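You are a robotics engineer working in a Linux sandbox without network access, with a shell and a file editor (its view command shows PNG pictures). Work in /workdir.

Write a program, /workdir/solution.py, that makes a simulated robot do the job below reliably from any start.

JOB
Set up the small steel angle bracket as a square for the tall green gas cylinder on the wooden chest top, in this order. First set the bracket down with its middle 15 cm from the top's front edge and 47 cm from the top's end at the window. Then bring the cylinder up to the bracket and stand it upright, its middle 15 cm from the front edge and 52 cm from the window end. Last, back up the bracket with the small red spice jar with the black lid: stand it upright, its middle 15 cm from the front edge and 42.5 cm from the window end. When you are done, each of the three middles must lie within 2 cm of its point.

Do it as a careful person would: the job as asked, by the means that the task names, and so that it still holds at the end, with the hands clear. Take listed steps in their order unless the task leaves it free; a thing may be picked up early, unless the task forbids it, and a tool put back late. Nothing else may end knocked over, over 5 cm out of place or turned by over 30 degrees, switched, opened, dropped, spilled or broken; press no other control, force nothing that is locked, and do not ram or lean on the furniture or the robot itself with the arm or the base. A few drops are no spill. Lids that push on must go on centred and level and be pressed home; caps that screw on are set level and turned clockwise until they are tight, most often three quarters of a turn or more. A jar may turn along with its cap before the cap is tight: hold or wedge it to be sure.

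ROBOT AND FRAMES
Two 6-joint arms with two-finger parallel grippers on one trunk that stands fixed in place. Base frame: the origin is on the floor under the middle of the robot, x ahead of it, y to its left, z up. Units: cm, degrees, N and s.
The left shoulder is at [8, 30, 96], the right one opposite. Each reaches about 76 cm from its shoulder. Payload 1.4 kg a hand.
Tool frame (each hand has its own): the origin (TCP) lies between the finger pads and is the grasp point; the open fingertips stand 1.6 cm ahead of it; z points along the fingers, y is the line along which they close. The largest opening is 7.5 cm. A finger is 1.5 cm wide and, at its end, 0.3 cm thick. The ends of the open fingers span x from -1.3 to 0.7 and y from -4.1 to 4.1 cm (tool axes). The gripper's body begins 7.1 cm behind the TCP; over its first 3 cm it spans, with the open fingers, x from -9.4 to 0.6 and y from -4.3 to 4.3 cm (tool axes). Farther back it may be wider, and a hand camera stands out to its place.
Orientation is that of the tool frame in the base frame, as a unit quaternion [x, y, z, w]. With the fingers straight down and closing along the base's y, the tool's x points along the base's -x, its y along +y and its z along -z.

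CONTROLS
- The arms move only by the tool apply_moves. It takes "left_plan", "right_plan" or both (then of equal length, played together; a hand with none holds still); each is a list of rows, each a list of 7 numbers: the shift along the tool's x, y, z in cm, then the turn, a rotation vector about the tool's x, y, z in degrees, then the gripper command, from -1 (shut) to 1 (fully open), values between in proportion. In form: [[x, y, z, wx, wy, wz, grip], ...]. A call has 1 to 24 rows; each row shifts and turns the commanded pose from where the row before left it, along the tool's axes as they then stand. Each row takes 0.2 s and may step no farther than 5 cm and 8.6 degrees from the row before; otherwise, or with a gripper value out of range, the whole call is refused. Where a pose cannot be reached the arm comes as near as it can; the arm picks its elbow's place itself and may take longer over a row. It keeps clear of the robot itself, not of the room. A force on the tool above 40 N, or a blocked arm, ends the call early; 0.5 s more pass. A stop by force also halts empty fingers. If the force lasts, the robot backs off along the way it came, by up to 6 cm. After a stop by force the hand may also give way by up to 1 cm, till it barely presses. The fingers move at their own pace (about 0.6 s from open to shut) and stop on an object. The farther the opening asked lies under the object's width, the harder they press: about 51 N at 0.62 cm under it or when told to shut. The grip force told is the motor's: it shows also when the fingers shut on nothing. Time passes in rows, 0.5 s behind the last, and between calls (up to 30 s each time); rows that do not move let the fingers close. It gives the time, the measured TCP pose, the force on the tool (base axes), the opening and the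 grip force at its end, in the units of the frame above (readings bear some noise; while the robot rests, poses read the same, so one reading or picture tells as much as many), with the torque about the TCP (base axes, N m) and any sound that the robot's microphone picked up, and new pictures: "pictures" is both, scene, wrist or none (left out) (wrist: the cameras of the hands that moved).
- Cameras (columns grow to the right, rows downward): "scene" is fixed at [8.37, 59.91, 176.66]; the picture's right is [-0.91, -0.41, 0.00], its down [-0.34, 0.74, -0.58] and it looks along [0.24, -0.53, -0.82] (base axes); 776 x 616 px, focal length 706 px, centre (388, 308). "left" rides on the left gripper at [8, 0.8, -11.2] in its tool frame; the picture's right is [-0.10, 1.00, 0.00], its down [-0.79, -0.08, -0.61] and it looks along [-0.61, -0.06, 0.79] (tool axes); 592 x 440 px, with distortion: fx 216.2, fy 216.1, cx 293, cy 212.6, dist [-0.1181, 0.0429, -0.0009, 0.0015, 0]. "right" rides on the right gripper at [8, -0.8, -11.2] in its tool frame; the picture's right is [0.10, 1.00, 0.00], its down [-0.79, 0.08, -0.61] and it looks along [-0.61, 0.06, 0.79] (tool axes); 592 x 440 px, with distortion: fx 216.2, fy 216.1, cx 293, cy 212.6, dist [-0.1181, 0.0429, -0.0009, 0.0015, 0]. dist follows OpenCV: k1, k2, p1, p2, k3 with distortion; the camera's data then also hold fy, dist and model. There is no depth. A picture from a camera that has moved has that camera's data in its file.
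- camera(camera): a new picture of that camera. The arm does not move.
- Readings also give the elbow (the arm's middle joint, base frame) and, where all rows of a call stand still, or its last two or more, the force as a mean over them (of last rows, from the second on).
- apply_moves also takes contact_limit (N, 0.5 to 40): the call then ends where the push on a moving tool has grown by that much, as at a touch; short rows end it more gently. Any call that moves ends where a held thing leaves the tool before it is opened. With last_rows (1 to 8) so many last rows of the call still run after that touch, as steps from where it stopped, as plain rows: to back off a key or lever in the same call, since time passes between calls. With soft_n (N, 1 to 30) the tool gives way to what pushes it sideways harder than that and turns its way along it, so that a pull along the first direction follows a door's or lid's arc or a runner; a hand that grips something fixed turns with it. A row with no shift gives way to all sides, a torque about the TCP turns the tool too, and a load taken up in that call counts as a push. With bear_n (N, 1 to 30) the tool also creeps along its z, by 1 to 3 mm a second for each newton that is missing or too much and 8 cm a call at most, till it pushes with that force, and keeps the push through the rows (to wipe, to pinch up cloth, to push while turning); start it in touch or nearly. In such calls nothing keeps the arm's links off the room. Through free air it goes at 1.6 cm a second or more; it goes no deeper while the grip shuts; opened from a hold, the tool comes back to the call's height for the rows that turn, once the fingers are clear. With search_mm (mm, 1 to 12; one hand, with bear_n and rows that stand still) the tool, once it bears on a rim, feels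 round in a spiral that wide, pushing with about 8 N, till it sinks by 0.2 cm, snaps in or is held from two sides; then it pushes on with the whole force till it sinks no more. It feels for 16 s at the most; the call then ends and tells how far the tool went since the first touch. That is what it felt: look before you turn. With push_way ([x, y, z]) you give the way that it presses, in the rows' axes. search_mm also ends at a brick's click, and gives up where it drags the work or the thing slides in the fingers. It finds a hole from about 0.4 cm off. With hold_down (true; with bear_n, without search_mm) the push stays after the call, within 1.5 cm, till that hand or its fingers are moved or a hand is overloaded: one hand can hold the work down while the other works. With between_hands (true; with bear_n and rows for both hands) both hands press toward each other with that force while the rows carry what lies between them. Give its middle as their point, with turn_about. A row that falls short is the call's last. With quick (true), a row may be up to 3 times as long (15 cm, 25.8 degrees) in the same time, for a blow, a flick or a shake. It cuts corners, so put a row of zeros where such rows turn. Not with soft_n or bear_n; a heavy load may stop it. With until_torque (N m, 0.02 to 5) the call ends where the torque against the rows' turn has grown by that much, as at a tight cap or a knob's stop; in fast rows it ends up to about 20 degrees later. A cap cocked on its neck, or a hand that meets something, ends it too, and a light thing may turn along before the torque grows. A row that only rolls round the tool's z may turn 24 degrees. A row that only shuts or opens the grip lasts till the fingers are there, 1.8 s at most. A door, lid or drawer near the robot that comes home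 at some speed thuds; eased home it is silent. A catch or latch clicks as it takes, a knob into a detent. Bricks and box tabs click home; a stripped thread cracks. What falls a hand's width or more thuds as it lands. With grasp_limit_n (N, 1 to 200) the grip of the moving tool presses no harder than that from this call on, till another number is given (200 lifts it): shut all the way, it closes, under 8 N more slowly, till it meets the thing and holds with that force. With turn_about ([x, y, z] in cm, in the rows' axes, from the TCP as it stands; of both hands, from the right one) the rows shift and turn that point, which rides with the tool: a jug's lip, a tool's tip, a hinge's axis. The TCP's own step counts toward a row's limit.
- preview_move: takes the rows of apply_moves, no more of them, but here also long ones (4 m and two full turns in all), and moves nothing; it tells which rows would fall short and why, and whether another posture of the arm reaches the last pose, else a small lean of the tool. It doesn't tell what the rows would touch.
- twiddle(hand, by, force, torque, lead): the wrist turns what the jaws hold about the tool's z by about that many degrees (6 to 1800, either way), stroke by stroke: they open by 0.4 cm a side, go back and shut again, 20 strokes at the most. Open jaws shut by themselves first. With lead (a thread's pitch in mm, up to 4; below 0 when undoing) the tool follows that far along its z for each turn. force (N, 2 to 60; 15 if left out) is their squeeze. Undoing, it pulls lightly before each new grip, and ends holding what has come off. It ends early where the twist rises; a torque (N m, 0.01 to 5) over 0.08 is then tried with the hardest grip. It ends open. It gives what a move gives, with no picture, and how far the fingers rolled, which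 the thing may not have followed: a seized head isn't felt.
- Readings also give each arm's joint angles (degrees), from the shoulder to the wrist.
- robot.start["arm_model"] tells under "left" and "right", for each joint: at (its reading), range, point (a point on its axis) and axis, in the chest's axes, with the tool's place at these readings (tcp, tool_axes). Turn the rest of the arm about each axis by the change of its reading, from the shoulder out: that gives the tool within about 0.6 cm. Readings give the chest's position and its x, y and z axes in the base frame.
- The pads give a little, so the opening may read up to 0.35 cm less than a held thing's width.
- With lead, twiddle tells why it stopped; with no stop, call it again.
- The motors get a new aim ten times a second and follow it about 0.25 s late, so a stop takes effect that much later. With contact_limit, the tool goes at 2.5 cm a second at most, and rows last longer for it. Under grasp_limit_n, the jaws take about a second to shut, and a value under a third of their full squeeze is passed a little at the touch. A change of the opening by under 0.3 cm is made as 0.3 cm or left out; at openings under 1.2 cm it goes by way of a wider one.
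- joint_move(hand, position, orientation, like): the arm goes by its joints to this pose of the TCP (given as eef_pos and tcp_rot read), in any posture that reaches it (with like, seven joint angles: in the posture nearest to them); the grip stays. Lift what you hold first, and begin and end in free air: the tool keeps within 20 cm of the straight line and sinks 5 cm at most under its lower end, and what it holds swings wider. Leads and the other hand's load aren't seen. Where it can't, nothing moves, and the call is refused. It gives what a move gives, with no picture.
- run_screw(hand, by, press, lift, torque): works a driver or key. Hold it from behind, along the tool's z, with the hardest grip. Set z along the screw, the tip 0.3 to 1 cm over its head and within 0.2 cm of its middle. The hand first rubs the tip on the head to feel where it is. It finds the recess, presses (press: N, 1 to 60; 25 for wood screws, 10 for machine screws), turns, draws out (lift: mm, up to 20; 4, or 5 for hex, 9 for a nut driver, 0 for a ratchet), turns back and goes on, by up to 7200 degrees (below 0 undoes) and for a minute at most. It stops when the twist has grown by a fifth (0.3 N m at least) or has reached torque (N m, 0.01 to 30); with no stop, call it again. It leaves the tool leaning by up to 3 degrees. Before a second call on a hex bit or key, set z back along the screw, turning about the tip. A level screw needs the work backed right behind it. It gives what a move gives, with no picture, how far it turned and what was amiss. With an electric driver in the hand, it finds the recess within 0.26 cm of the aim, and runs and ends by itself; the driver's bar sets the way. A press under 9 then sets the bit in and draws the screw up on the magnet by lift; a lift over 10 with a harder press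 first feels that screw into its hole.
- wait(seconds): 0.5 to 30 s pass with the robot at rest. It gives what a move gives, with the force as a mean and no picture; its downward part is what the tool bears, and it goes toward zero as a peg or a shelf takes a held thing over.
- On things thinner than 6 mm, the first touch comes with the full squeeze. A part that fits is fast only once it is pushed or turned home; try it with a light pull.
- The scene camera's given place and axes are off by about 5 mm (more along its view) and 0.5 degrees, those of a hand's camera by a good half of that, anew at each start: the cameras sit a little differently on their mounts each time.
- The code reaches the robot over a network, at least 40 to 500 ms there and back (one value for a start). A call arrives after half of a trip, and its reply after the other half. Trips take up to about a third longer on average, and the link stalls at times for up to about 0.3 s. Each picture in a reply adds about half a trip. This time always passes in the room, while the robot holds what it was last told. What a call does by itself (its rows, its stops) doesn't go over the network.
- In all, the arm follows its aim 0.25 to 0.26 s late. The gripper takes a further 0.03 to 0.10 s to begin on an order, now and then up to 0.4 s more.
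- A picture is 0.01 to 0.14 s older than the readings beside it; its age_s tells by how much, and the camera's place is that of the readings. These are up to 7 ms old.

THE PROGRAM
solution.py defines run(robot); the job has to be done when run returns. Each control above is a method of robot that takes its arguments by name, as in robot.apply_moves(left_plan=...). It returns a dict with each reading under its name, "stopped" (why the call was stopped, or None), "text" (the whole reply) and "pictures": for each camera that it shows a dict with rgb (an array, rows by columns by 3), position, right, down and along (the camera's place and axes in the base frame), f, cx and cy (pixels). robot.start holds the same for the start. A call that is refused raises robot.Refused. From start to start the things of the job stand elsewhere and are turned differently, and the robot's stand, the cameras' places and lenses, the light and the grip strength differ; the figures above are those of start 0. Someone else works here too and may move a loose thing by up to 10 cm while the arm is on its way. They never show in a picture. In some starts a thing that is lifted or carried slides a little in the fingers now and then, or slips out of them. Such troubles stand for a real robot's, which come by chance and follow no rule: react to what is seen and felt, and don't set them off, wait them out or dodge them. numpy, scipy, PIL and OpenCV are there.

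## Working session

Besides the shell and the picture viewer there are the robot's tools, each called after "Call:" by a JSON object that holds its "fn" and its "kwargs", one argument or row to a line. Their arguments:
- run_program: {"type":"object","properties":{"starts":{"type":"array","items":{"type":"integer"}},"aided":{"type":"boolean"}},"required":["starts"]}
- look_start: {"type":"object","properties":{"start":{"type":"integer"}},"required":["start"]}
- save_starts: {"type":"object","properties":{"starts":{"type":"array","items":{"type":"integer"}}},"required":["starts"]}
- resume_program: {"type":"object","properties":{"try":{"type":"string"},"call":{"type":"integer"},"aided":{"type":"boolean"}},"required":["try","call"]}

Start 0 reads:
t: 0.0
left_eef_pos: [30.53, 29.99, 88.56]
left_tcp_rot: [0.005, 1.0, 0.003, 0.0]
left_contact_force: [0.7, -0.5, -0.7]
left_wrist_torque: [0.0, -0.01, 0.01]
left_width: 7.5
left_grasp_force: 0.1
left_joint angles: [0.3, 7.8, 0.0, 118.3, 53.9, 90.3, -0.3]
left_elbow: [11.6, 30.01, 122.2]
right_eef_pos: [30.0, -24.58, 88.45]
right_tcp_rot: [0.0, 1.0, -0.003, 0.003]
right_contact_force: [0.9, -0.7, -0.2]
right_wrist_torque: [-0.03, 0.01, 0.01]
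right_width: 7.5
right_grasp_force: 0.0
right_joint angles: [11.0, 7.6, 0.0, 118.7, 53.4, 90.4, 11.0]
right_elbow: [11.41, -28.91, 122.19]
chest position: [-0.01, 0.01, 96.01]
chest axes: [[1.0, 0.0, 0.0], [0.0, 1.0, 0.0], [0.0, 0.0, 1.0]]
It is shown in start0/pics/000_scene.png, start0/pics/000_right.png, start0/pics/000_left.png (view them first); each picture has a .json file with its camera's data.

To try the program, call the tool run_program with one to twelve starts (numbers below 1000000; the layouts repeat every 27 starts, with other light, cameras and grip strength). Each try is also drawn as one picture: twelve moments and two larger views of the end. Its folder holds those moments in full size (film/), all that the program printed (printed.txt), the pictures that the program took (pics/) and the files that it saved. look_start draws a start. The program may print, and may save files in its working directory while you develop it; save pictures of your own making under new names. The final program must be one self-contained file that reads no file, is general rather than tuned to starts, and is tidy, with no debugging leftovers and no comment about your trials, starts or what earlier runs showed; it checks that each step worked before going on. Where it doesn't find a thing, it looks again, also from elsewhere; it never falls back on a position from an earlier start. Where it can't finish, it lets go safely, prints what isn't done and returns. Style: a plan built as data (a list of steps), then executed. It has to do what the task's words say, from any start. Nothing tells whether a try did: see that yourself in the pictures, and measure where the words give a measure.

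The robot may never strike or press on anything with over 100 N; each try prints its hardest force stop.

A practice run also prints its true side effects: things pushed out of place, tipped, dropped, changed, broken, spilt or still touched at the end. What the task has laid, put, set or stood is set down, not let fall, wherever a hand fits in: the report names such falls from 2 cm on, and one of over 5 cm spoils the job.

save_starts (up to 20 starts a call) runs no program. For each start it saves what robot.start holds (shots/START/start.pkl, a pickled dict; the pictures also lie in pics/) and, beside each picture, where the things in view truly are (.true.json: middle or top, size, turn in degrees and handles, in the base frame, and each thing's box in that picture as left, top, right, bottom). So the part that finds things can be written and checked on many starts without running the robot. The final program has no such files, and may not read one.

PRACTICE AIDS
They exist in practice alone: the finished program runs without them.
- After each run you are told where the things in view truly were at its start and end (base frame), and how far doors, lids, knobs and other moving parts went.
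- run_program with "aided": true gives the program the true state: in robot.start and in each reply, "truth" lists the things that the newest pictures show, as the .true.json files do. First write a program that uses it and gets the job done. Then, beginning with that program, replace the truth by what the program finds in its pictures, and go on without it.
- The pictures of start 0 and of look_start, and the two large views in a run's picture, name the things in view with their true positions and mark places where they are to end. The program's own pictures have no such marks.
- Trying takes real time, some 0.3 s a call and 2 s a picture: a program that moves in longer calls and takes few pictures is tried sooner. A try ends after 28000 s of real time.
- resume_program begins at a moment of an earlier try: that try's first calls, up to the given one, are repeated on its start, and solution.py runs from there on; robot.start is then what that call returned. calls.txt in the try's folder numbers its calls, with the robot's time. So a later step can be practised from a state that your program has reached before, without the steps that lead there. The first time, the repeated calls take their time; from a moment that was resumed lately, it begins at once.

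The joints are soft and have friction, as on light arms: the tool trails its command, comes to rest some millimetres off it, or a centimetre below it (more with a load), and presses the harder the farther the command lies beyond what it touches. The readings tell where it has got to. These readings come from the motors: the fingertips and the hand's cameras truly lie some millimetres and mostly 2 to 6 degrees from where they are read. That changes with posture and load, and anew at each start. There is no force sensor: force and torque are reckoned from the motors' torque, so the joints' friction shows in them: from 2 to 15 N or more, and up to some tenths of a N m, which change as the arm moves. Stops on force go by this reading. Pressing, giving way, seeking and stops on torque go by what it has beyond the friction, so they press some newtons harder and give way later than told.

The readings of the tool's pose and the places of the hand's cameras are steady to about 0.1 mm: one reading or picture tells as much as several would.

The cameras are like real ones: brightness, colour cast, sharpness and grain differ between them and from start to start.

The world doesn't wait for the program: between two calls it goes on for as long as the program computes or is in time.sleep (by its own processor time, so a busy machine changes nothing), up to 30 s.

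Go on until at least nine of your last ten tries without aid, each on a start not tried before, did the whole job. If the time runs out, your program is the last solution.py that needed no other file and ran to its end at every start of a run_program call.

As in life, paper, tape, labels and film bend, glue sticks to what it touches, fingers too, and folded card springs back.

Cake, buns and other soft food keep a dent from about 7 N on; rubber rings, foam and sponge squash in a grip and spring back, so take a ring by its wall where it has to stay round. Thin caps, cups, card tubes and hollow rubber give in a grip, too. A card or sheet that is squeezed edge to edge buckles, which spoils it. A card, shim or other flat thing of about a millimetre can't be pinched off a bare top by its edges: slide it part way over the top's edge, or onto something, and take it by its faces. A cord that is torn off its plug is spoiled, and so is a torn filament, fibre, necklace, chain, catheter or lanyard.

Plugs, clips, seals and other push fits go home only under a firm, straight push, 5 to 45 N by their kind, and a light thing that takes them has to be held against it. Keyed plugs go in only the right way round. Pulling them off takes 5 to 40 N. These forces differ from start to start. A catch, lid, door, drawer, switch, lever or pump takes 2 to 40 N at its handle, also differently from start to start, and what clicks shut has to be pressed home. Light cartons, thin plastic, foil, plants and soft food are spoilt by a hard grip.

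```bash
cd /workdir; ls -laR . | head -50; cat start0/pics/*.json; nproc; free -g; python3 -c "import numpy, scipy, cv2, PIL; print(numpy.__version__, scipy.__version__, cv2.__version__, PIL.__version__)"; python3 --version
```

```text
.:
total 16
drwxr-xr-x  4 agent agent 4096 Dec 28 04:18 .
drwxr-xr-x 22 root  root  4096 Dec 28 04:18 ..
drwxr-xr-x  2 agent agent 4096 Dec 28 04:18 pics
drwxr-xr-x  3 agent agent 4096 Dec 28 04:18 start0

./pics:
total 8
drwxr-xr-x 2 agent agent 4096 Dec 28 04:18 .
drwxr-xr-x 4 agent agent 4096 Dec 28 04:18 ..

./start0:
total 12
drwxr-xr-x 3 agent agent 4096 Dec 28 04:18 .
drwxr-xr-x 4 agent agent 4096 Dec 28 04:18 ..
drwxr-xr-x 2 agent agent 4096 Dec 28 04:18 pics

./start0/pics:
total 1324
drwxr-xr-x 2 agent agent   4096 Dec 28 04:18 .
drwxr-xr-x 3 agent agent   4096 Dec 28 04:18 ..
-rw-r--r-- 1 agent agent    275 Jan  1  1970 000_left.json
-rw-r--r-- 1 agent agent 269724 Jan  1  1970 000_left.png
-rw-r--r-- 1 agent agent    272 Jan  1  1970 000_right.json
-rw-r--r-- 1 agent agent 333992 Jan  1  1970 000_right.png
-rw-r--r-- 1 agent agent    194 Jan  1  1970 000_scene.json
-rw-r--r-- 1 agent agent 728590 Jan  1  1970 000_scene.png
{"position": [22.55, 30.76, 99.69], "right": [0.1085, 0.9941, 0.0056], "down": [0.7866, -0.0894, 0.6109], "along": [0.6079, -0.0619, -0.7916], "f": 216.2, "cx": 293.0, "cy": 212.6, "fy": 216.1, "dist": [-0.1181, 0.0429, -0.0009, 0.0015, 0], "model": "radial", "age_s": 0.047}{"position": [21.9, -25.24, 99.56], "right": [-0.0966, 0.9953, -0.0064], "down": [0.7839, 0.08, 0.6158], "along": [0.6134, 0.0545, -0.788], "f": 216.2, "cx": 293.0, "cy": 212.6, "fy": 216.1, "dist": [-0.1181, 0.0429, -0.0009, 0.0015, 0], "model": "radial", "age_s": 0.047}{"position": [8.37, 59.91, 176.66], "right": [-0.9114, -0.4115, 0.0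], "down": [-0.3358, 0.7436, -0.5782], "along": [0.238, -0.527, -0.8159], "f": 705.9, "cx": 388.0, "cy": 308.0, "age_s": 0.034}2
               total        used        free      shared  buff/cache   available
Mem:               3           0           3           0           0           3
Swap:              0           0           0
2.3.5 1.16.1 4.12.0 12.3.0
Python 3.13.15
```

View /workdir/start0/pics/000_scene.png

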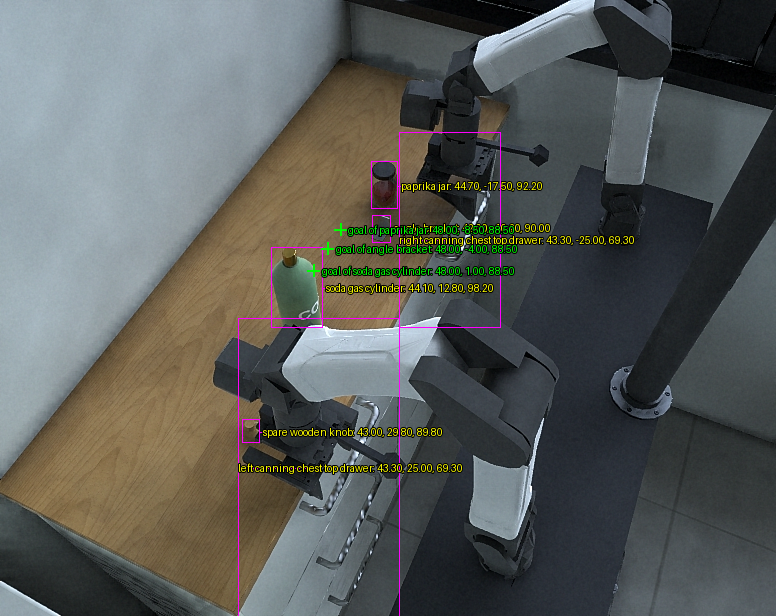

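View /workdir/start0/pics/000_right.png

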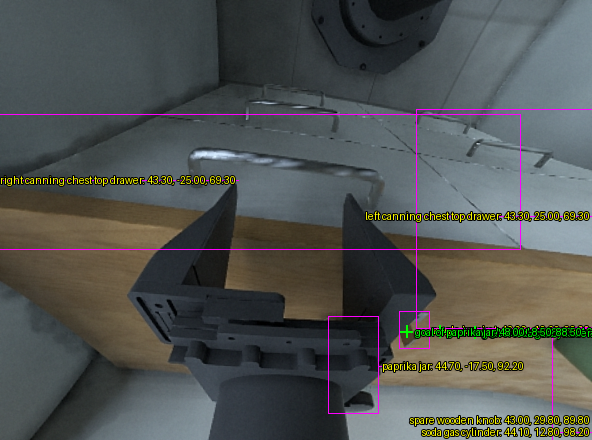

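View /workdir/start0/pics/000_left.png

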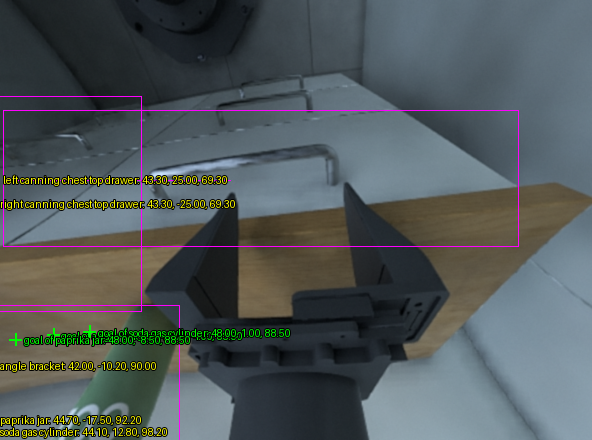

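Call:
{"fn": "save_starts", "kwargs": {
  "starts": [0,1,2,3,4,5,6,7,8,9,10,11,12,13,14,15,16,17,18,19]
}}

```text
shots/0: start.pkl, pics/000_scene.true.json, pics/000_right.true.json, pics/000_left.true.json
shots/1: start.pkl, pics/000_scene.true.json, pics/000_right.true.json, pics/000_left.true.json
shots/2: start.pkl, pics/000_scene.true.json, pics/000_right.true.json, pics/000_left.true.json
shots/3: start.pkl, pics/000_scene.true.json, pics/000_right.true.json, pics/000_left.true.json
shots/4: start.pkl, pics/000_scene.true.json, pics/000_right.true.json, pics/000_left.true.json
shots/5: start.pkl, pics/000_scene.true.json, pics/000_right.true.json, pics/000_left.true.json
shots/6: start.pkl, pics/000_scene.true.json, pics/000_right.true.json, pics/000_left.true.json
shots/7: start.pkl, pics/000_scene.true.json, pics/000_right.true.json, pics/000_left.true.json
shots/8: start.pkl, pics/000_scene.true.json, pics/000_right.true.json, pics/000_left.true.json
shots/9: start.pkl, pics/000_scene.true.json, pics/000_right.true.json, pics/000_left.true.json
shots/10: start.pkl, pics/000_scene.true.json, pics/000_right.true.json, pics/000_left.true.json
shots/11: start.pkl, pics/000_scene.true.json, pics/000_right.true.json, pics/000_left.true.json
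shots/12: start.pkl, pics/000_scene.true.json, pics/000_right.true.json, pics/000_left.true.json
shots/13: start.pkl, pics/000_scene.true.json, pics/000_right.true.json, pics/000_left.true.json
shots/14: start.pkl, pics/000_scene.true.json, pics/000_right.true.json, pics/000_left.true.json
shots/15: start.pkl, pics/000_scene.true.json, pics/000_right.true.json, pics/000_left.true.json
shots/16: start.pkl, pics/000_scene.true.json, pics/000_right.true.json, pics/000_left.true.json
shots/17: start.pkl, pics/000_scene.true.json, pics/000_right.true.json, pics/000_left.true.json
shots/18: start.pkl, pics/000_scene.true.json, pics/000_right.true.json, pics/000_left.true.json
shots/19: start.pkl, pics/000_scene.true.json, pics/000_right.true.json, pics/000_left.true.json
```

```bash
cd /workdir; ls -la shots/0 shots/0/pics; cat shots/0/pics/000_scene.true.json; python3 -c "
import pickle
d=pickle.load(open('shots/0/start.pkl','rb'))
for k,v in d.items():
    if k=='pictures':
        for c,p in v.items(): print(c,{a:(b if a!='rgb' else b.shape) for a,b in p.items()})
    else: print(k,':',v)
"
```

```text
shots/0:
total 2944
drwxr-xr-x  3 agent agent    4096 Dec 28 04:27 .
drwxr-xr-x 22 agent agent    4096 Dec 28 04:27 ..
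drwxr-xr-x  2 agent agent    4096 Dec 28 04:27 pics
-rw-r--r--  1 agent agent 3001793 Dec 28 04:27 start.pkl

shots/0/pics:
total 1364
drwxr-xr-x 2 agent agent   4096 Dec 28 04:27 .
drwxr-xr-x 3 agent agent   4096 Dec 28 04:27 ..
-rw-r--r-- 1 agent agent    275 Jan  1  1970 000_left.json
-rw-r--r-- 1 agent agent 270486 Jan  1  1970 000_left.png
-rw-r--r-- 1 agent agent   1195 Jan  1  1970 000_left.true.json
-rw-r--r-- 1 agent agent    272 Jan  1  1970 000_right.json
-rw-r--r-- 1 agent agent 338923 Jan  1  1970 000_right.png
-rw-r--r-- 1 agent agent   1227 Jan  1  1970 000_right.true.json
-rw-r--r-- 1 agent agent    194 Jan  1  1970 000_scene.json
-rw-r--r-- 1 agent agent 745940 Jan  1  1970 000_scene.png
-rw-r--r-- 1 agent agent   1223 Jan  1  1970 000_scene.true.json
{"time_s": 0.0, "things": [{"name": "angle bracket", "centre": [42.0, -10.2, 90.0], "size": [3.0, 2.0, 3.0], "yaw": 90.0, "tilt": 0, "foot_top_z": [88.5, 91.5], "box": [372, 215, 390, 242]}, {"name": "canning chest top", "top": [50.0, 0.0, 88.5], "size": [90.0, 26.0], "yaw": -90.0}, {"name": "soda gas cylinder", "centre": [44.1, 12.8, 98.2], "size": [5.8, 5.8, 19.4], "yaw": -96.0, "tilt": 0, "foot_top_z": [88.5, 107.9], "box": [271, 247, 322, 327]}, {"name": "paprika jar", "centre": [44.7, -17.5, 92.2], "size": [4.4, 4.4, 7.5], "yaw": -19.0, "tilt": 0, "foot_top_z": [88.5, 96.0], "box": [371, 161, 397, 208]}, {"name": "spare wooden knob", "centre": [43.0, 29.8, 89.8], "size": [3.0, 3.0, 2.6], "yaw": 90.0, "tilt": 0, "foot_top_z": [88.5, 91.1], "box": [242, 419, 259, 442]}, {"name": "right canning chest top drawer", "centre": [43.3, -25.0, 69.3], "handles": [[30.4, -25.0, 81.0]], "moves": "slides", "axis": [-1.0, 0.0, 0.0], "now": 0.0, "shut_open": [0.0, 17.5], "box": [399, 132, 500, 327]}, {"name": "left canning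 chest top drawer", "centre": [43.3, 25.0, 69.3], "handles": [[30.4, 25.0, 81.0]], "moves": "slides", "axis": [-1.0, 0.0, 0.0], "now": 0.0, "shut_open": [0.0, 17.5], "box": [238, 318, 399, 616]}]}stopped : None
text : t: 0.0
left_eef_pos: [30.53, 29.99, 88.56]
left_tcp_rot: [0.005, 1.0, 0.003, 0.0]
left_contact_force: [0.7, -0.5, -0.7]
left_wrist_torque: [0.0, -0.01, 0.01]
left_width: 7.5
left_grasp_force: 0.1
left_joint angles: [0.3, 7.8, 0.0, 118.3, 53.9, 90.3, -0.3]
left_elbow: [11.6, 30.01, 122.2]
right_eef_pos: [30.0, -24.58, 88.45]
right_tcp_rot: [0.0, 1.0, -0.003, 0.003]
right_contact_force: [0.9, -0.7, -0.2]
right_wrist_torque: [-0.03, 0.01, 0.01]
right_width: 7.5
right_grasp_force: 0.0
right_joint angles: [11.0, 7.6, 0.0, 118.7, 53.4, 90.4, 11.0]
right_elbow: [11.41, -28.91, 122.19]
chest position: [-0.01, 0.01, 96.01]
chest axes: [[1.0, 0.0, 0.0], [0.0, 1.0, 0.0], [0.0, 0.0, 1.0]]
t : 0.0
left_eef_pos : [30.53, 29.99, 88.56]
left_tcp_rot : [0.005, 1.0, 0.003, 0.0]
left_contact_force : [0.7, -0.5, -0.7]
left_wrist_torque : [0.0, -0.01, 0.01]
left_width : 7.5
left_grasp_force : 0.1
left_joint angles : [0.3, 7.8, 0.0, 118.3, 53.9, 90.3, -0.3]
left_elbow : [11.6, 30.01, 122.2]
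right_eef_pos : [30.0, -24.58, 88.45]
right_tcp_rot : [0.0, 1.0, -0.003, 0.003]
right_contact_force : [0.9, -0.7, -0.2]
right_wrist_torque : [-0.03, 0.01, 0.01]
right_width : 7.5
right_grasp_force : 0.0
right_joint angles : [11.0, 7.6, 0.0, 118.7, 53.4, 90.4, 11.0]
right_elbow : [11.41, -28.91, 122.19]
chest position : [-0.01, 0.01, 96.01]
chest axes : [[1.0, 0.0, 0.0], [0.0, 1.0, 0.0], [0.0, 0.0, 1.0]]
scene {'position': array([  8.37,  59.91, 176.66]), 'right': array([-0.9114, -0.4115,  0.    ]), 'down': array([-0.3358,  0.7436, -0.5782]), 'along': array([ 0.238 , -0.527 , -0.8159]), 'f': 705.9, 'cx': 388.0, 'cy': 308.0, 'age_s': 0.034, 'rgb': (616, 776, 3)}
right {'position': array([ 21.9 , -25.24,  99.56]), 'right': array([-0.0966,  0.9953, -0.0064]), 'down': array([0.7839, 0.08  , 0.6158]), 'along': array([ 0.6134,  0.0545, -0.788 ]), 'f': 216.2, 'cx': 293.0, 'cy': 212.6, 'fy': 216.1, 'dist': array([-0.1181,  0.0429, -0.0009,  0.0015,  0.    ]), 'model': 'radial', 'age_s': 0.047, 'rgb': (440, 592, 3)}
left {'position': array([22.55, 30.76, 99.69]), 'right': array([0.1085, 0.9941, 0.0056]), 'down': array([ 0.7866, -0.0894,  0.6109]), 'along': array([ 0.6079, -0.0619, -0.7916]), 'f': 216.2, 'cx': 293.0, 'cy': 212.6, 'fy': 216.1, 'dist': array([-0.1181,  0.0429, -0.0009,  0.0015,  0.    ]), 'model': 'radial', 'age_s': 0.047, 'rgb': (440, 592, 3)}
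arm_model : {'left': {'at': [0.29, 7.84, 0.0, 118.26, 53.94, 90.34, -0.31], 'range': [[-148.0, 173.0], [-88.0, 118.0], [0.0, 0.0], [2.0, 175.0], [-88.0, 88.0], [2.0, 178.0], [-118.0, 118.0]], 'point': [[6.0, 30.0, -4.09], [8.0, 29.99, 0.0], [8.0, 29.99, 0.0], [11.6, 29.97, 26.15], [34.93, 29.85, 16.57], [38.88, 29.83, 9.16], [34.92, 29.87, 5.64]], 'axis': [[0.0, 0.0, -1.0], [0.0051, 1.0, 0.0], [0.0, 0.0, 0.0], [0.0051, 1.0, 0.0], [0.0051, 1.0, 0.0], [1.0, -0.0051, -0.0006], [0.0006, -0.0059, 1.0]], 'slides': [False, False, False, False, False, False, False], 'tcp': [30.52, 30.0, -7.46], 'tool_axes': [[-0.9999, 0.0104, 0.0006], [0.0104, 0.9999, 0.0059], [-0.0006, 0.0059, -1.0]]}, 'right': {'at': [11.0, 7.62, 0.0, 118.67, 53.42, 90.39, 11.03], 'range': [[-148.0, 173.0], [-88.0, 118.0], [0.0, 0.0], [2.0, 175.0], [-88.0, 88.0], [2.0, 178.0], [-118.0, 118.0]], 'point': [[6.0, -30.0, -4.09], [7.96, -29.62, 0.0], [7.96, -29.62, 0.0], [11.4, -28.95, 26.17], [34.27, -24.5, 16.5], [38.18, -23.74, 9.12], [34.33, -24.52, 5.57]], 'axis': [[0.0, 0.0, 1.0], [-0.1909, 0.9816, 0.0], [0.0, 0.0, 0.0], [-0.1909, 0.9816, 0.0], [-0.1909, 0.9816, 0.0], [-0.9816, -0.1909, -0.0049], [0.0061, -0.0058, -1.0]], 'slides': [False, False, False, False, False, False, False], 'tcp': [30.01, -24.59, -7.56], 'tool_axes': [[-1.0, 0.0004, -0.0061], [0.0004, 1.0, -0.0058], [0.0061, -0.0058, -1.0]]}}
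```

```bash
cd /workdir; python3 -c "
import json
for s in range(20):
    d=json.load(open(f'shots/{s}/pics/000_scene.true.json'))
    print(s, json.dumps(d)[:1500])
" | cut -c1-1400 | head -8
```

```text
0 {"time_s": 0.0, "things": [{"name": "angle bracket", "centre": [42.0, -10.2, 90.0], "size": [3.0, 2.0, 3.0], "yaw": 90.0, "tilt": 0, "foot_top_z": [88.5, 91.5], "box": [372, 215, 390, 242]}, {"name": "canning chest top", "top": [50.0, 0.0, 88.5], "size": [90.0, 26.0], "yaw": -90.0}, {"name": "soda gas cylinder", "centre": [44.1, 12.8, 98.2], "size": [5.8, 5.8, 19.4], "yaw": -96.0, "tilt": 0, "foot_top_z": [88.5, 107.9], "box": [271, 247, 322, 327]}, {"name": "paprika jar", "centre": [44.7, -17.5, 92.2], "size": [4.4, 4.4, 7.5], "yaw": -19.0, "tilt": 0, "foot_top_z": [88.5, 96.0], "box": [371, 161, 397, 208]}, {"name": "spare wooden knob", "centre": [43.0, 29.8, 89.8], "size": [3.0, 3.0, 2.6], "yaw": 90.0, "tilt": 0, "foot_top_z": [88.5, 91.1], "box": [242, 419, 259, 442]}, {"name": "right canning chest top drawer", "centre": [43.3, -25.0, 69.3], "handles": [[30.4, -25.0, 81.0]], "moves": "slides", "axis": [-1.0, 0.0, 0.0], "now": 0.0, "shut_open": [0.0, 17.5], "box": [399, 132, 500, 327]}, {"name": "left canning chest top drawer", "centre": [43.3, 25.0, 69.3], "handles": [[30.4, 25.0, 81.0]], "moves": "slides", "axis": [-1.0, 0.0, 0.0], "now": 0.0, "shut_open": [0.0, 17.5], "box": [238, 318, 399, 616]}]}
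1 {"time_s": 0.0, "things": [{"name": "angle bracket", "centre": [47.0, -13.6, 90.0], "size": [3.0, 2.0, 3.0], "yaw": 90.0, "tilt": 0, "foot_top_z": [88.5, 91.5], "box": [409, 219, 430, 248]}, {"name": "canning chest top", "top": [55.0, 0.0, 88.5], "size": [90.0, 26.0], "yaw": -90.0}, {"name": "soda gas cylinder", "centre": [50.6, 12.3, 98.2], "size": [5.8, 5.8, 19.4], "yaw": -77.0, "tilt": 0, "foot_top_z": [88.5, 107.9], "box": [270, 251, 323, 356]}, {"name": "paprika jar", "centre": [51.5, -19.4, 92.2], "size": [4.4, 4.4, 7.5], "yaw": -92.0, "tilt": 0, "foot_top_z": [88.5, 96.0], "box": [402, 166, 430, 215]}, {"name": "spare wooden knob", "centre": [48.0, 26.4, 89.8], "size": [3.0, 3.0, 2.6], "yaw": 90.0, "tilt": 0, "foot_top_z": [88.5, 91.1]}, {"name": "left canning chest top drawer", "centre": [48.3, 25.0, 69.3], "handles": [[35.4, 25.0, 81.0]], "moves": "slides", "axis": [-1.0, 0.0, 0.0], "now": 0.0, "shut_open": [0.0, 17.5], "box": [199, 341, 413, 616]}, {"name": "right canning chest top drawer", "centre": [48.3, -25.0, 69.3], "handles": [[35.4, -25.0, 81.0]], "moves": "slides", "axis": [-1.0, 0.0, 0.0], "now": 0.0, "shut_open": [0.0, 17.5], "box": [411, 190, 547, 390]}]}
2 {"time_s": 0.0, "things": [{"name": "angle bracket", "centre": [42.0, -9.1, 90.0], "size": [3.0, 2.0, 3.0], "yaw": -10.0, "tilt": 0, "foot_top_z": [88.5, 91.5], "box": [435, 261, 453, 284]}, {"name": "canning chest top", "top": [50.0, 5.0, 88.5], "size": [90.0, 26.0], "yaw": -90.0}, {"name": "soda gas cylinder", "centre": [44.9, 24.3, 98.2], "size": [5.8, 5.8, 19.4], "yaw": -172.0, "tilt": 0, "foot_top_z": [88.5, 107.9], "box": [149, 279, 222, 334]}, {"name": "paprika jar", "centre": [44.7, -15.5, 92.2], "size": [4.4, 4.4, 7.5], "yaw": 163.0, "tilt": 0, "foot_top_z": [88.5, 96.0], "box": [467, 218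, 505, 257]}, {"name": "spare wooden knob", "centre": [40.7, 33.0, 89.8], "size": [3.0, 3.0, 2.6], "yaw": 90.0, "tilt": 0, "foot_top_z": [88.5, 91.1], "box": [135, 348, 158, 369]}, {"name": "right canning chest top drawer", "centre": [43.3, -20.0, 69.3], "handles": [[30.4, -20.0, 81.0]], "moves": "slides", "axis": [-1.0, 0.0, 0.0], "now": 0.0, "shut_open": [0.0, 17.5], "box": [464, 326, 575, 355]}, {"name": "left canning chest top drawer", "centre": [43.3, 30.0, 69.3], "handles": [[30.4, 30.0, 81.0]], "moves": "slides", "axis": [-1.0, 0.0, 0.0], "now": 0.0, "shut_open": [0.0, 17.5], "box": [142, 389, 261, 442]}]}
3 {"time_s": 0.0, "things": [{"name": "angle bracket", "centre": [45.5, -14.6, 90.0], "size": [3.0, 2.0, 3.0], "yaw": -167.0, "tilt": 0, "foot_top_z": [88.5, 91.5], "box": [272, 330, 293, 353]}, {"name": "canning chest top", "top": [55.0, 0.0, 88.5], "size": [90.0, 26.0], "yaw": -90.0}, {"name": "soda gas cylinder", "centre": [52.0, 12.9, 98.2], "size": [5.8, 5.8, 19.4], "yaw": 9.0, "tilt": 0, "foot_top_z": [88.5, 107.9], "box": [439, 266, 489, 317]}, {"name": "paprika jar", "centre": [49.3, -22.6, 92.2], "size": [4.4, 4.4, 7.5], "yaw": 179.0, "tilt": 0, "foot_top_z": [88.5, 96.0], "box": [224, 372, 261, 402]}, {"name": "spare wooden knob", "centre": [48.0, 29.6, 89.8], "size": [3.0, 3.0, 2.6], "yaw": 90.0, "tilt": 0, "foot_top_z": [88.5, 91.1], "box": [529, 220, 548, 239]}, {"name": "right canning chest top drawer", "centre": [48.3, -25.0, 69.3], "handles": [[35.4, -25.0, 81.0]], "moves": "slides", "axis": [-1.0, 0.0, 0.0], "now": 0.0, "shut_open": [0.0, 17.5], "box": [201, 293, 262, 324]}, {"name": "left canning chest top drawer", "centre": [48.3, 25.0, 69.3], "handles": [[35.4, 25.0, 81.0]], "moves": "slides", "axis": [-1.0, 0.0, 0.0], "now": 0.0, "shut_open":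 [0.0, 17.5], "box": [423, 178, 483, 218]}]}
4 {"time_s": 0.0, "things": [{"name": "angle bracket", "centre": [44.4, -10.9, 90.0], "size": [3.0, 2.0, 3.0], "yaw": 99.0, "tilt": 0, "foot_top_z": [88.5, 91.5], "box": [406, 262, 420, 281]}, {"name": "canning chest top", "top": [55.0, 0.0, 88.5], "size": [90.0, 26.0], "yaw": -90.0}, {"name": "soda gas cylinder", "centre": [49.4, 20.9, 98.2], "size": [5.8, 5.8, 19.4], "yaw": 180.0, "tilt": 0, "foot_top_z": [88.5, 107.9], "box": [313, 408, 352, 451]}, {"name": "paprika jar", "centre": [49.4, -15.7, 92.2], "size": [4.4, 4.4, 7.5], "yaw": -172.0, "tilt": 0, "foot_top_z": [88.5, 96.0], "box": [384, 224, 408, 253]}, {"name": "spare wooden knob", "centre": [45.7, 28.0, 89.8], "size": [3.0, 3.0, 2.6], "yaw": 90.0, "tilt": 0, "foot_top_z": [88.5, 91.1], "box": [335, 458, 351, 474]}, {"name": "right canning chest top drawer", "centre": [48.3, -25.0, 69.3], "handles": [[35.4, -25.0, 81.0]], "moves": "slides", "axis": [-1.0, 0.0, 0.0], "now": 0.0, "shut_open": [0.0, 17.5], "box": [449, 217, 478, 270]}, {"name": "left canning chest top drawer", "centre": [48.3, 25.0, 69.3], "handles": [[35.4, 25.0, 81.0]], "moves": "slides", "axis": [-1.0, 0.0, 0.0], "now": 0.0, "shut_open": [0.0, 17.5], "box": [395, 411, 414, 465]}]}
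5 {"time_s": 0.0, "things": [{"name": "angle bracket", "centre": [51.1, -15.6, 90.0], "size": [3.0, 2.0, 3.0], "yaw": 32.0, "tilt": 0, "foot_top_z": [88.5, 91.5], "box": [353, 204, 373, 227]}, {"name": "canning chest top", "top": [60.0, -5.0, 88.5], "size": [90.0, 26.0], "yaw": -90.0}, {"name": "soda gas cylinder", "centre": [55.6, 10.4, 98.2], "size": [5.8, 5.8, 19.4], "yaw": 88.0, "tilt": 0, "foot_top_z": [88.5, 107.9], "box": [242, 259, 298, 357]}, {"name": "paprika jar", "centre": [55.1, -23.3, 92.2], "size": [4.4, 4.4, 7.5], "yaw": -171.0, "tilt": 0, "foot_top_z": [88.5, 96.0], "box": [342, 145, 369, 191]}, {"name": "spare wooden knob", "centre": [55.0, 23.0, 89.8], "size": [3.0, 3.0, 2.6], "yaw": 90.0, "tilt": 0, "foot_top_z": [88.5, 91.1]}, {"name": "right canning chest top drawer", "centre": [53.3, -30.0, 69.3], "handles": [[40.4, -30.0, 81.0]], "moves": "slides", "axis": [-1.0, 0.0, 0.0], "now": 0.0, "shut_open": [0.0, 17.5], "box": [383, 112, 460, 365]}, {"name": "left canning chest top drawer", "centre": [53.3, 20.0, 69.3], "handles": [[40.4, 20.0, 81.0]], "moves": "slides", "axis": [-1.0, 0.0, 0.0], "now": 0.0, "shut_open": [0.0, 17.5], "box": [262, 308, 384, 616]}]}
6 {"time_s": 0.0, "things": [{"name": "angle bracket", "centre": [43.6, -16.5, 90.0], "size": [3.0, 2.0, 3.0], "yaw": 74.0, "tilt": 0, "foot_top_z": [88.5, 91.5], "box": [336, 194, 353, 221]}, {"name": "canning chest top", "top": [50.0, -5.0, 88.5], "size": [90.0, 26.0], "yaw": -90.0}, {"name": "soda gas cylinder", "centre": [49.4, 8.3, 98.2], "size": [5.8, 5.8, 19.4], "yaw": -96.0, "tilt": 0, "foot_top_z": [88.5, 107.9], "box": [260, 270, 313, 354]}, {"name": "paprika jar", "centre": [45.2, -23.9, 92.2], "size": [4.4, 4.4, 7.5], "yaw": -1.0, "tilt": 0, "foot_top_z": [88.5, 96.0], "box": [324, 143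, 351, 187]}, {"name": "spare wooden knob", "centre": [41.1, 23.0, 89.8], "size": [3.0, 3.0, 2.6], "yaw": 90.0, "tilt": 0, "foot_top_z": [88.5, 91.1], "box": [328, 421, 345, 441]}, {"name": "left canning chest top drawer", "centre": [43.3, 20.0, 69.3], "handles": [[30.4, 20.0, 81.0]], "moves": "slides", "axis": [-1.0, 0.0, 0.0], "now": 0.0, "shut_open": [0.0, 17.5], "box": [368, 479, 412, 611]}, {"name": "right canning chest top drawer", "centre": [43.3, -30.0, 69.3], "handles": [[30.4, -30.0, 81.0]], "moves": "slides", "axis": [-1.0, 0.0, 0.0], "now": 0.0, "shut_open": [0.0, 17.5], "box": [405, 168, 424, 223]}]}
7 {"time_s": 0.0, "things": [{"name": "angle bracket", "centre": [39.8, -17.1, 90.0], "size": [3.0, 2.0, 3.0], "yaw": -140.0, "tilt": 0, "foot_top_z": [88.5, 91.5], "box": [422, 384, 445, 409]}, {"name": "canning chest top", "top": [50.0, -5.0, 88.5], "size": [90.0, 26.0], "yaw": -90.0}, {"name": "soda gas cylinder", "centre": [43.6, 18.0, 98.2], "size": [5.8, 5.8, 19.4], "yaw": 95.0, "tilt": 0, "foot_top_z": [88.5, 107.9], "box": [331, 103, 380, 177]}, {"name": "paprika jar", "centre": [45.2, -26.3, 92.2], "size": [4.4, 4.4, 7.5], "yaw": 81.0, "tilt": 0, "foot_top_z": [88.5, 96.0], "box": [487, 427, 517, 463]}, {"name": "spare wooden knob", "centre": [43.0, 25.0, 89.8], "size": [3.0, 3.0, 2.6], "yaw": 90.0, "tilt": 0, "foot_top_z": [88.5, 91.1], "box": [327, 105, 341, 124]}, {"name": "right canning chest top drawer", "centre": [43.3, -30.0, 69.3], "handles": [[30.4, -30.0, 81.0]], "moves": "slides", "axis": [-1.0, 0.0, 0.0], "now": 0.0, "shut_open": [0.0, 17.5], "box": [381, 441, 448, 563]}, {"name": "left canning chest top drawer", "centre": [43.3, 20.0, 69.3], "handles": [[30.4, 20.0, 81.0]], "moves": "slides", "axis": [-1.0, 0.0, 0.0], "now": 0.0, "shut_open":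 [0.0, 17.5], "box": [253, 131, 316, 249]}]}
```

Call:
{"fn": "save_starts", "kwargs": {
  "starts": [20,21,22,23,24,25,26,27,28,29,30,31,32,33,34,35,36,37,38,39]
}}

```text
shots/20: start.pkl, pics/000_scene.true.json, pics/000_right.true.json, pics/000_left.true.json
shots/21: start.pkl, pics/000_scene.true.json, pics/000_right.true.json, pics/000_left.true.json
shots/22: start.pkl, pics/000_scene.true.json, pics/000_right.true.json, pics/000_left.true.json
shots/23: start.pkl, pics/000_scene.true.json, pics/000_right.true.json, pics/000_left.true.json
shots/24: start.pkl, pics/000_scene.true.json, pics/000_right.true.json, pics/000_left.true.json
shots/25: start.pkl, pics/000_scene.true.json, pics/000_right.true.json, pics/000_left.true.json
shots/26: start.pkl, pics/000_scene.true.json, pics/000_right.true.json, pics/000_left.true.json
shots/27: start.pkl, pics/000_scene.true.json, pics/000_right.true.json, pics/000_left.true.json
shots/28: start.pkl, pics/000_scene.true.json, pics/000_right.true.json, pics/000_left.true.json
shots/29: start.pkl, pics/000_scene.true.json, pics/000_right.true.json, pics/000_left.true.json
shots/30: start.pkl, pics/000_scene.true.json, pics/000_right.true.json, pics/000_left.true.json
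shots/31: start.pkl, pics/000_scene.true.json, pics/000_right.true.json, pics/000_left.true.json
shots/32: start.pkl, pics/000_scene.true.json, pics/000_right.true.json, pics/000_left.true.json
shots/33: start.pkl, pics/000_scene.true.json, pics/000_right.true.json, pics/000_left.true.json
shots/34: start.pkl, pics/000_scene.true.json, pics/000_right.true.json, pics/000_left.true.json
shots/35: start.pkl, pics/000_scene.true.json, pics/000_right.true.json, pics/000_left.true.json
shots/36: start.pkl, pics/000_scene.true.json, pics/000_right.true.json, pics/000_left.true.json
shots/37: start.pkl, pics/000_scene.true.json, pics/000_right.true.json, pics/000_left.true.json
shots/38: start.pkl, pics/000_scene.true.json, pics/000_right.true.json, pics/000_left.true.json
shots/39: start.pkl, pics/000_scene.true.json, pics/000_right.true.json, pics/000_left.true.json
```

```bash
cd /workdir; cat > /tmp/tab.py <<'E'
import json,pickle,sys,os
import numpy as np
for s in sorted(int(x) for x in os.listdir('shots')):
    T={}
    for c in ('scene','left','right'):
        for t in json.load(open(f'shots/{s}/pics/000_{c}.true.json'))['things']: T.setdefault(t['name'],t)
    d=pickle.load(open(f'shots/{s}/start.pkl','rb'))
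    top=T['canning chest top']
    o=f"{s:3d} top {top['top']} {top['size']} {top['yaw']} "
    for n in ('angle bracket','soda gas cylinder','paprika jar','spare wooden knob'):
        t=T.get(n)
        o+=f"| {np.round(np.array(t['centre'][:2])-top['top'][:2],1)} {t['yaw']:.0f} " if t else '| - '
    p=d['pictures']['scene']
    o+=f" cam {p['position']} f{p['f']} {p['rgb'].shape[:2]} {'dist' in p}"
    print(o, set(T)-{'angle bracket','soda gas cylinder','paprika jar','spare wooden knob','canning chest top','left canning chest top drawer','right canning chest top drawer'})
E
python3 /tmp/tab.py
```

```text
  0 top [50.0, 0.0, 88.5] [90.0, 26.0] -90.0 | [ -8.  -10.2] 90 | [-5.9 12.8] -96 | [ -5.3 -17.5] -19 | [-7.  29.8] 90  cam [  8.37  59.91 176.66] f705.9 (616, 776) False set()
  1 top [55.0, 0.0, 88.5] [90.0, 26.0] -90.0 | [ -8.  -13.6] 90 | [-4.4 12.3] -77 | [ -3.5 -19.4] -92 | [-7.  26.4] 90  cam [  6.89  53.65 178.49] f731.1 (616, 776) False set()
  2 top [50.0, 5.0, 88.5] [90.0, 26.0] -90.0 | [ -8.  -14.1] -10 | [-5.1 19.3] -172 | [ -5.3 -20.5] 163 | [-9.3 28. ] 90  cam [ 29.47   1.68 203.48] f846.2 (616, 776) False set()
  3 top [55.0, 0.0, 88.5] [90.0, 26.0] -90.0 | [ -9.5 -14.6] -167 | [-3.  12.9] 9 | [ -5.7 -22.6] 179 | [-7.  29.6] 90  cam [ 58.58  -3.31 203.06] f727.8 (616, 776) False set()
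  4 top [55.0, 0.0, 88.5] [90.0, 26.0] -90.0 | [-10.6 -10.9] 99 | [-5.6 20.9] 180 | [ -5.6 -15.7] -172 | [-9.3 28. ] 90  cam [ 45.14   7.28 204.2 ] f604.7 (616, 776) False set()
  5 top [60.0, -5.0, 88.5] [90.0, 26.0] -90.0 | [ -8.9 -10.6] 32 | [-4.4 15.4] 88 | [ -4.9 -18.3] -171 | [-5. 28.] 90  cam [ 23.56  55.28 179.17] f696.0 (616, 776) False set()
  6 top [50.0, -5.0, 88.5] [90.0, 26.0] -90.0 | [ -6.4 -11.5] 74 | [-0.6 13.3] -96 | [ -4.8 -18.9] -1 | [-8.9 28. ] 90  cam [ 32.13  53.32 183.76] f670.2 (616, 776) False set()
  7 top [50.0, -5.0, 88.5] [90.0, 26.0] -90.0 | [-10.2 -12.1] -140 | [-6.4 23. ] 95 | [ -4.8 -21.3] 81 | [-7. 30.] 90  cam [ 36.01 -14.58 203.71] f829.9 (616, 776) False set()
  8 top [55.0, 0.0, 88.5] [90.0, 26.0] -90.0 | [ -6.5 -14.1] -15 | [-0.4 13.8] -6 | [ -4.3 -19.9] -98 | [-9. 28.] 90  cam [ 36.27   5.24 203.21] f846.2 (616, 776) False set()
  9 top [50.0, 5.0, 88.5] [90.0, 26.0] -90.0 | [ -8.6 -11.3] -87 | [-4.1 16.7] 85 | [ -6.7 -17.5] 102 | [-5.2 28. ] 90  cam [  0.22  62.14 175.37] f752.2 (616, 776) False set()
 10 top [50.0, -5.0, 88.5] [90.0, 26.0] -90.0 | [ -6.9 -14.4] -97 | [-3.6 18.1] 100 | [ -5.1 -21.5] -87 | [-7.  26.4] 90  cam [ 32.68  27.8  197.57] f607.2 (616, 776) False set()
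 11 top [50.0, 5.0, 88.5] [90.0, 26.0] -90.0 | [-10.6 -14.7] -12 | [-5.2 21.6] 89 | [ -7.2 -21. ] 90 | [-9.2 28. ] 90  cam [ 16.34  60.87 184.3 ] f678.7 (616, 776) False set()
 12 top [55.0, 0.0, 88.5] [90.0, 26.0] -90.0 | [ -5.9 -13.6] 0 | [-4.9 21.5] 1 | [ -7.  -22.9] 68 | [-7. 28.] 90  cam [ 24.4   16.36 199.85] f800.3 (616, 776) False set()
 13 top [55.0, -5.0, 88.5] [90.0, 26.0] -90.0 | [ -6.4 -11.7] 10 | [-4.9 20.2] 86 | [ -6.6 -20.4] -174 | [-7.  29.7] 90  cam [  7.09  54.66 173.04] f724.8 (616, 776) False set()
 14 top [50.0, 5.0, 88.5] [90.0, 26.0] -90.0 | [-10.2 -12. ] 90 | [-5.2 21.3] -79 | [ -6.1 -22.6] 84 | [-9.2 28. ] 90  cam [-12.58  53.91 174.18] f846.2 (616, 776) False set()
 15 top [55.0, 0.0, 88.5] [90.0, 26.0] -90.0 | [ -9.1 -11.8] 179 | [-4.8 18.2] -4 | [ -5.  -22.7] -76 | [-8.9 28. ] 90  cam [ 52.96 -27.7  199.73] f546.1 (616, 776) False set()
 16 top [50.0, 0.0, 88.5] [90.0, 26.0] -90.0 | [ -6.3 -12. ] 90 | [-0.4 18. ] 167 | [ -6.3 -20.3] -1 | [-5.3 28. ] 90  cam [  9.26  56.56 179.  ] f697.9 (616, 776) False set()
 17 top [60.0, 0.0, 88.5] [90.0, 26.0] -90.0 | [ -8.  -12.4] -115 | [-5.6 14.4] -85 | [ -6.2 -22.6] -102 | [-8.9 28. ] 90  cam [  2.65  53.99 172.4 ] f801.7 (616, 776) False set()
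 18 top [50.0, -5.0, 88.5] [90.0, 26.0] -90.0 | [-10. -12.] 90 | [-6.3 18.7] 91 | [ -6.3 -18.1] -160 | [-9. 28.] 90  cam [ 46.3    2.74 203.72] f846.2 (616, 776) False set()
 19 top [55.0, -5.0, 88.5] [90.0, 26.0] -90.0 | [ -8.4 -11. ] -159 | [-1.8 21.4] -84 | [ -5.4 -22.1] -167 | [-5.3 28. ] 90  cam [  9.48  54.88 174.66] f726.0 (616, 776) False set()
 20 top [55.0, 5.0, 88.5] [90.0, 26.0] -90.0 | [ -8.9 -12. ] 90 | [-6.2 13.4] -86 | [ -3.9 -18.1] 65 | [-7.9 28. ] 90  cam [  9.41  62.3  177.59] f718.1 (616, 776) False set()
 21 top [55.0, 0.0, 88.5] [90.0, 26.0] -90.0 | [ -8.  -12.6] -3 | [-6.4 14.9] -172 | [ -7.3 -20.3] -19 | [-7.  26.7] 90  cam [ 16.3   59.53 178.66] f687.4 (616, 776) False set()
 22 top [55.0, 5.0, 88.5] [90.0, 26.0] -90.0 | [ -9.5 -12. ] 90 | [-7.8 13.6] -94 | [ -7.4 -17.9] -97 | [-8.5 28. ] 90  cam [ 11.67  54.01 184.7 ] f722.0 (616, 776) False set()
 23 top [50.0, -5.0, 88.5] [90.0, 26.0] -90.0 | [ -9.3 -12. ] 90 | [-6.3 18.6] 168 | [ -5.6 -19.3] 9 | [-8.3 28. ] 90  cam [ 51.66  26.74 198.06] f772.2 (616, 776) False set()
 24 top [60.0, -5.0, 88.5] [90.0, 26.0] -90.0 | [ -6.5 -12. ] 90 | [ 0.5 21.6] 171 | [ -4.8 -22.3] -61 | [-5.5 28. ] 90  cam [ 31.05  50.02 184.18] f680.5 (616, 776) False set()
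 25 top [55.0, -5.0, 88.5] [90.0, 26.0] -90.0 | [ -9.5 -13.3] -6 | [-6.3 18.2] -172 | [ -7.4 -21. ] 90 | [-9.4 28. ] 90  cam [ 17.77  13.68 198.91] f846.2 (616, 776) False set()
 26 top [55.0, 0.0, 88.5] [90.0, 26.0] -90.0 | [ -8.3 -11.9] 12 | [-3.  18.8] 90 | [ -6.1 -17.5] -162 | [-7.  29.8] 90  cam [ 15.88  20.8  197.5 ] f846.2 (616, 776) False set()
 27 top [50.0, 0.0, 88.5] [90.0, 26.0] -90.0 | [ -8.  -10.2] 90 | [-5.9 12.8] -96 | [ -5.3 -17.5] -19 | [-7.  29.8] 90  cam [ 28.05  -2.39 203.16] f740.2 (616, 776) False set()
 28 top [55.0, 0.0, 88.5] [90.0, 26.0] -90.0 | [ -8.  -13.6] 90 | [-4.4 12.3] -77 | [ -3.5 -19.4] -92 | [-7.  26.4] 90  cam [ 24.63  -3.65 201.7 ] f773.4 (616, 776) False set()
 29 top [50.0, 5.0, 88.5] [90.0, 26.0] -90.0 | [ -8.  -14.1] -10 | [-5.1 19.3] -172 | [ -5.3 -20.5] 163 | [-9.3 28. ] 90  cam [ 20.56  63.62 182.32] f661.7 (616, 776) False set()
 30 top [55.0, 0.0, 88.5] [90.0, 26.0] -90.0 | [ -9.5 -14.6] -167 | [-3.  12.9] 9 | [ -5.7 -22.6] 179 | [-7.  29.6] 90  cam [ 11.48  47.31 185.35] f727.1 (616, 776) False set()
 31 top [55.0, 0.0, 88.5] [90.0, 26.0] -90.0 | [-10.6 -10.9] 99 | [-5.6 20.9] 180 | [ -5.6 -15.7] -172 | [-9.3 28. ] 90  cam [ 19.91  -8.75 201.19] f846.2 (616, 776) False set()
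 32 top [60.0, -5.0, 88.5] [90.0, 26.0] -90.0 | [ -8.9 -10.6] 32 | [-4.4 15.4] 88 | [ -4.9 -18.3] -171 | [-5. 28.] 90  cam [  7.26  54.22 172.11] f768.6 (616, 776) False set()
 33 top [50.0, -5.0, 88.5] [90.0, 26.0] -90.0 | [ -6.4 -11.5] 74 | [-0.6 13.3] -96 | [ -4.8 -18.9] -1 | [-8.9 28. ] 90  cam [ 22.78  41.68 228.76] f831.4 (616, 776) False set()
 34 top [50.0, -5.0, 88.5] [90.0, 26.0] -90.0 | [-10.2 -12.1] -140 | [-6.4 23. ] 95 | [ -4.8 -21.3] 81 | [-7. 30.] 90  cam [  0.44  50.85 176.85] f722.4 (616, 776) False set()
 35 top [55.0, 0.0, 88.5] [90.0, 26.0] -90.0 | [ -6.5 -14.1] -15 | [-0.4 13.8] -6 | [ -4.3 -19.9] -98 | [-9. 28.] 90  cam [ 27.65   2.97 202.05] f820.2 (616, 776) False set()
 36 top [50.0, 5.0, 88.5] [90.0, 26.0] -90.0 | [ -8.6 -11.3] -87 | [-4.1 16.7] 85 | [ -6.7 -17.5] 102 | [-5.2 28. ] 90  cam [  1.19  -5.57 195.65] f846.2 (616, 776) False set()
 37 top [50.0, -5.0, 88.5] [90.0, 26.0] -90.0 | [ -6.9 -14.4] -97 | [-3.6 18.1] 100 | [ -5.1 -21.5] -87 | [-7.  26.4] 90  cam [ 40.91 -14.99 203.08] f546.0 (616, 776) False set()
 38 top [50.0, 5.0, 88.5] [90.0, 26.0] -90.0 | [-10.6 -14.7] -12 | [-5.2 21.6] 89 | [ -7.2 -21. ] 90 | [-9.2 28. ] 90  cam [ 41.25 -32.02 197.41] f590.8 (616, 776) False set()
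 39 top [55.0, 0.0, 88.5] [90.0, 26.0] -90.0 | [ -5.9 -13.6] 0 | [-4.9 21.5] 1 | [ -7.  -22.9] 68 | [-7. 28.] 90  cam [  5.45  51.48 178.56] f746.7 (616, 776) False set()
```

```bash
cd /workdir; mkdir -p dev; cat > dev/montage.py <<'E'
import sys, cv2, numpy as np
def montage(files, cols, scale, out, labels=None):
    ims=[]
    for i,f in enumerate(files):
        im=cv2.imread(f) if isinstance(f,str) else f
        im=cv2.resize(im,None,fx=scale,fy=scale,interpolation=cv2.INTER_AREA if scale<1 else cv2.INTER_CUBIC)
        if labels: cv2.putText(im,str(labels[i]),(5,20),0,0.6,(0,255,255),2)
        ims.append(im)
    h=max(i.shape[0] for i in ims); w=max(i.shape[1] for i in ims)
    rows=(len(ims)+cols-1)//cols
    M=np.zeros((rows*h,cols*w,3),np.uint8)
    for i,im in enumerate(ims): M[i//cols*h:i//cols*h+im.shape[0], i%cols*w:i%cols*w+im.shape[1]]=im
    cv2.imwrite(out,M)
E
cd dev; python3 -c "
from montage import *
montage([f'../shots/{s}/pics/000_scene.png' for s in range(1,13)],4,0.62,'/tmp/m1.png',list(range(1,13)))
montage([f'../shots/{s}/pics/000_scene.png' for s in range(13,25)],4,0.62,'/tmp/m2.png',list(range(13,25)))
"
```

```text
(no output)
```

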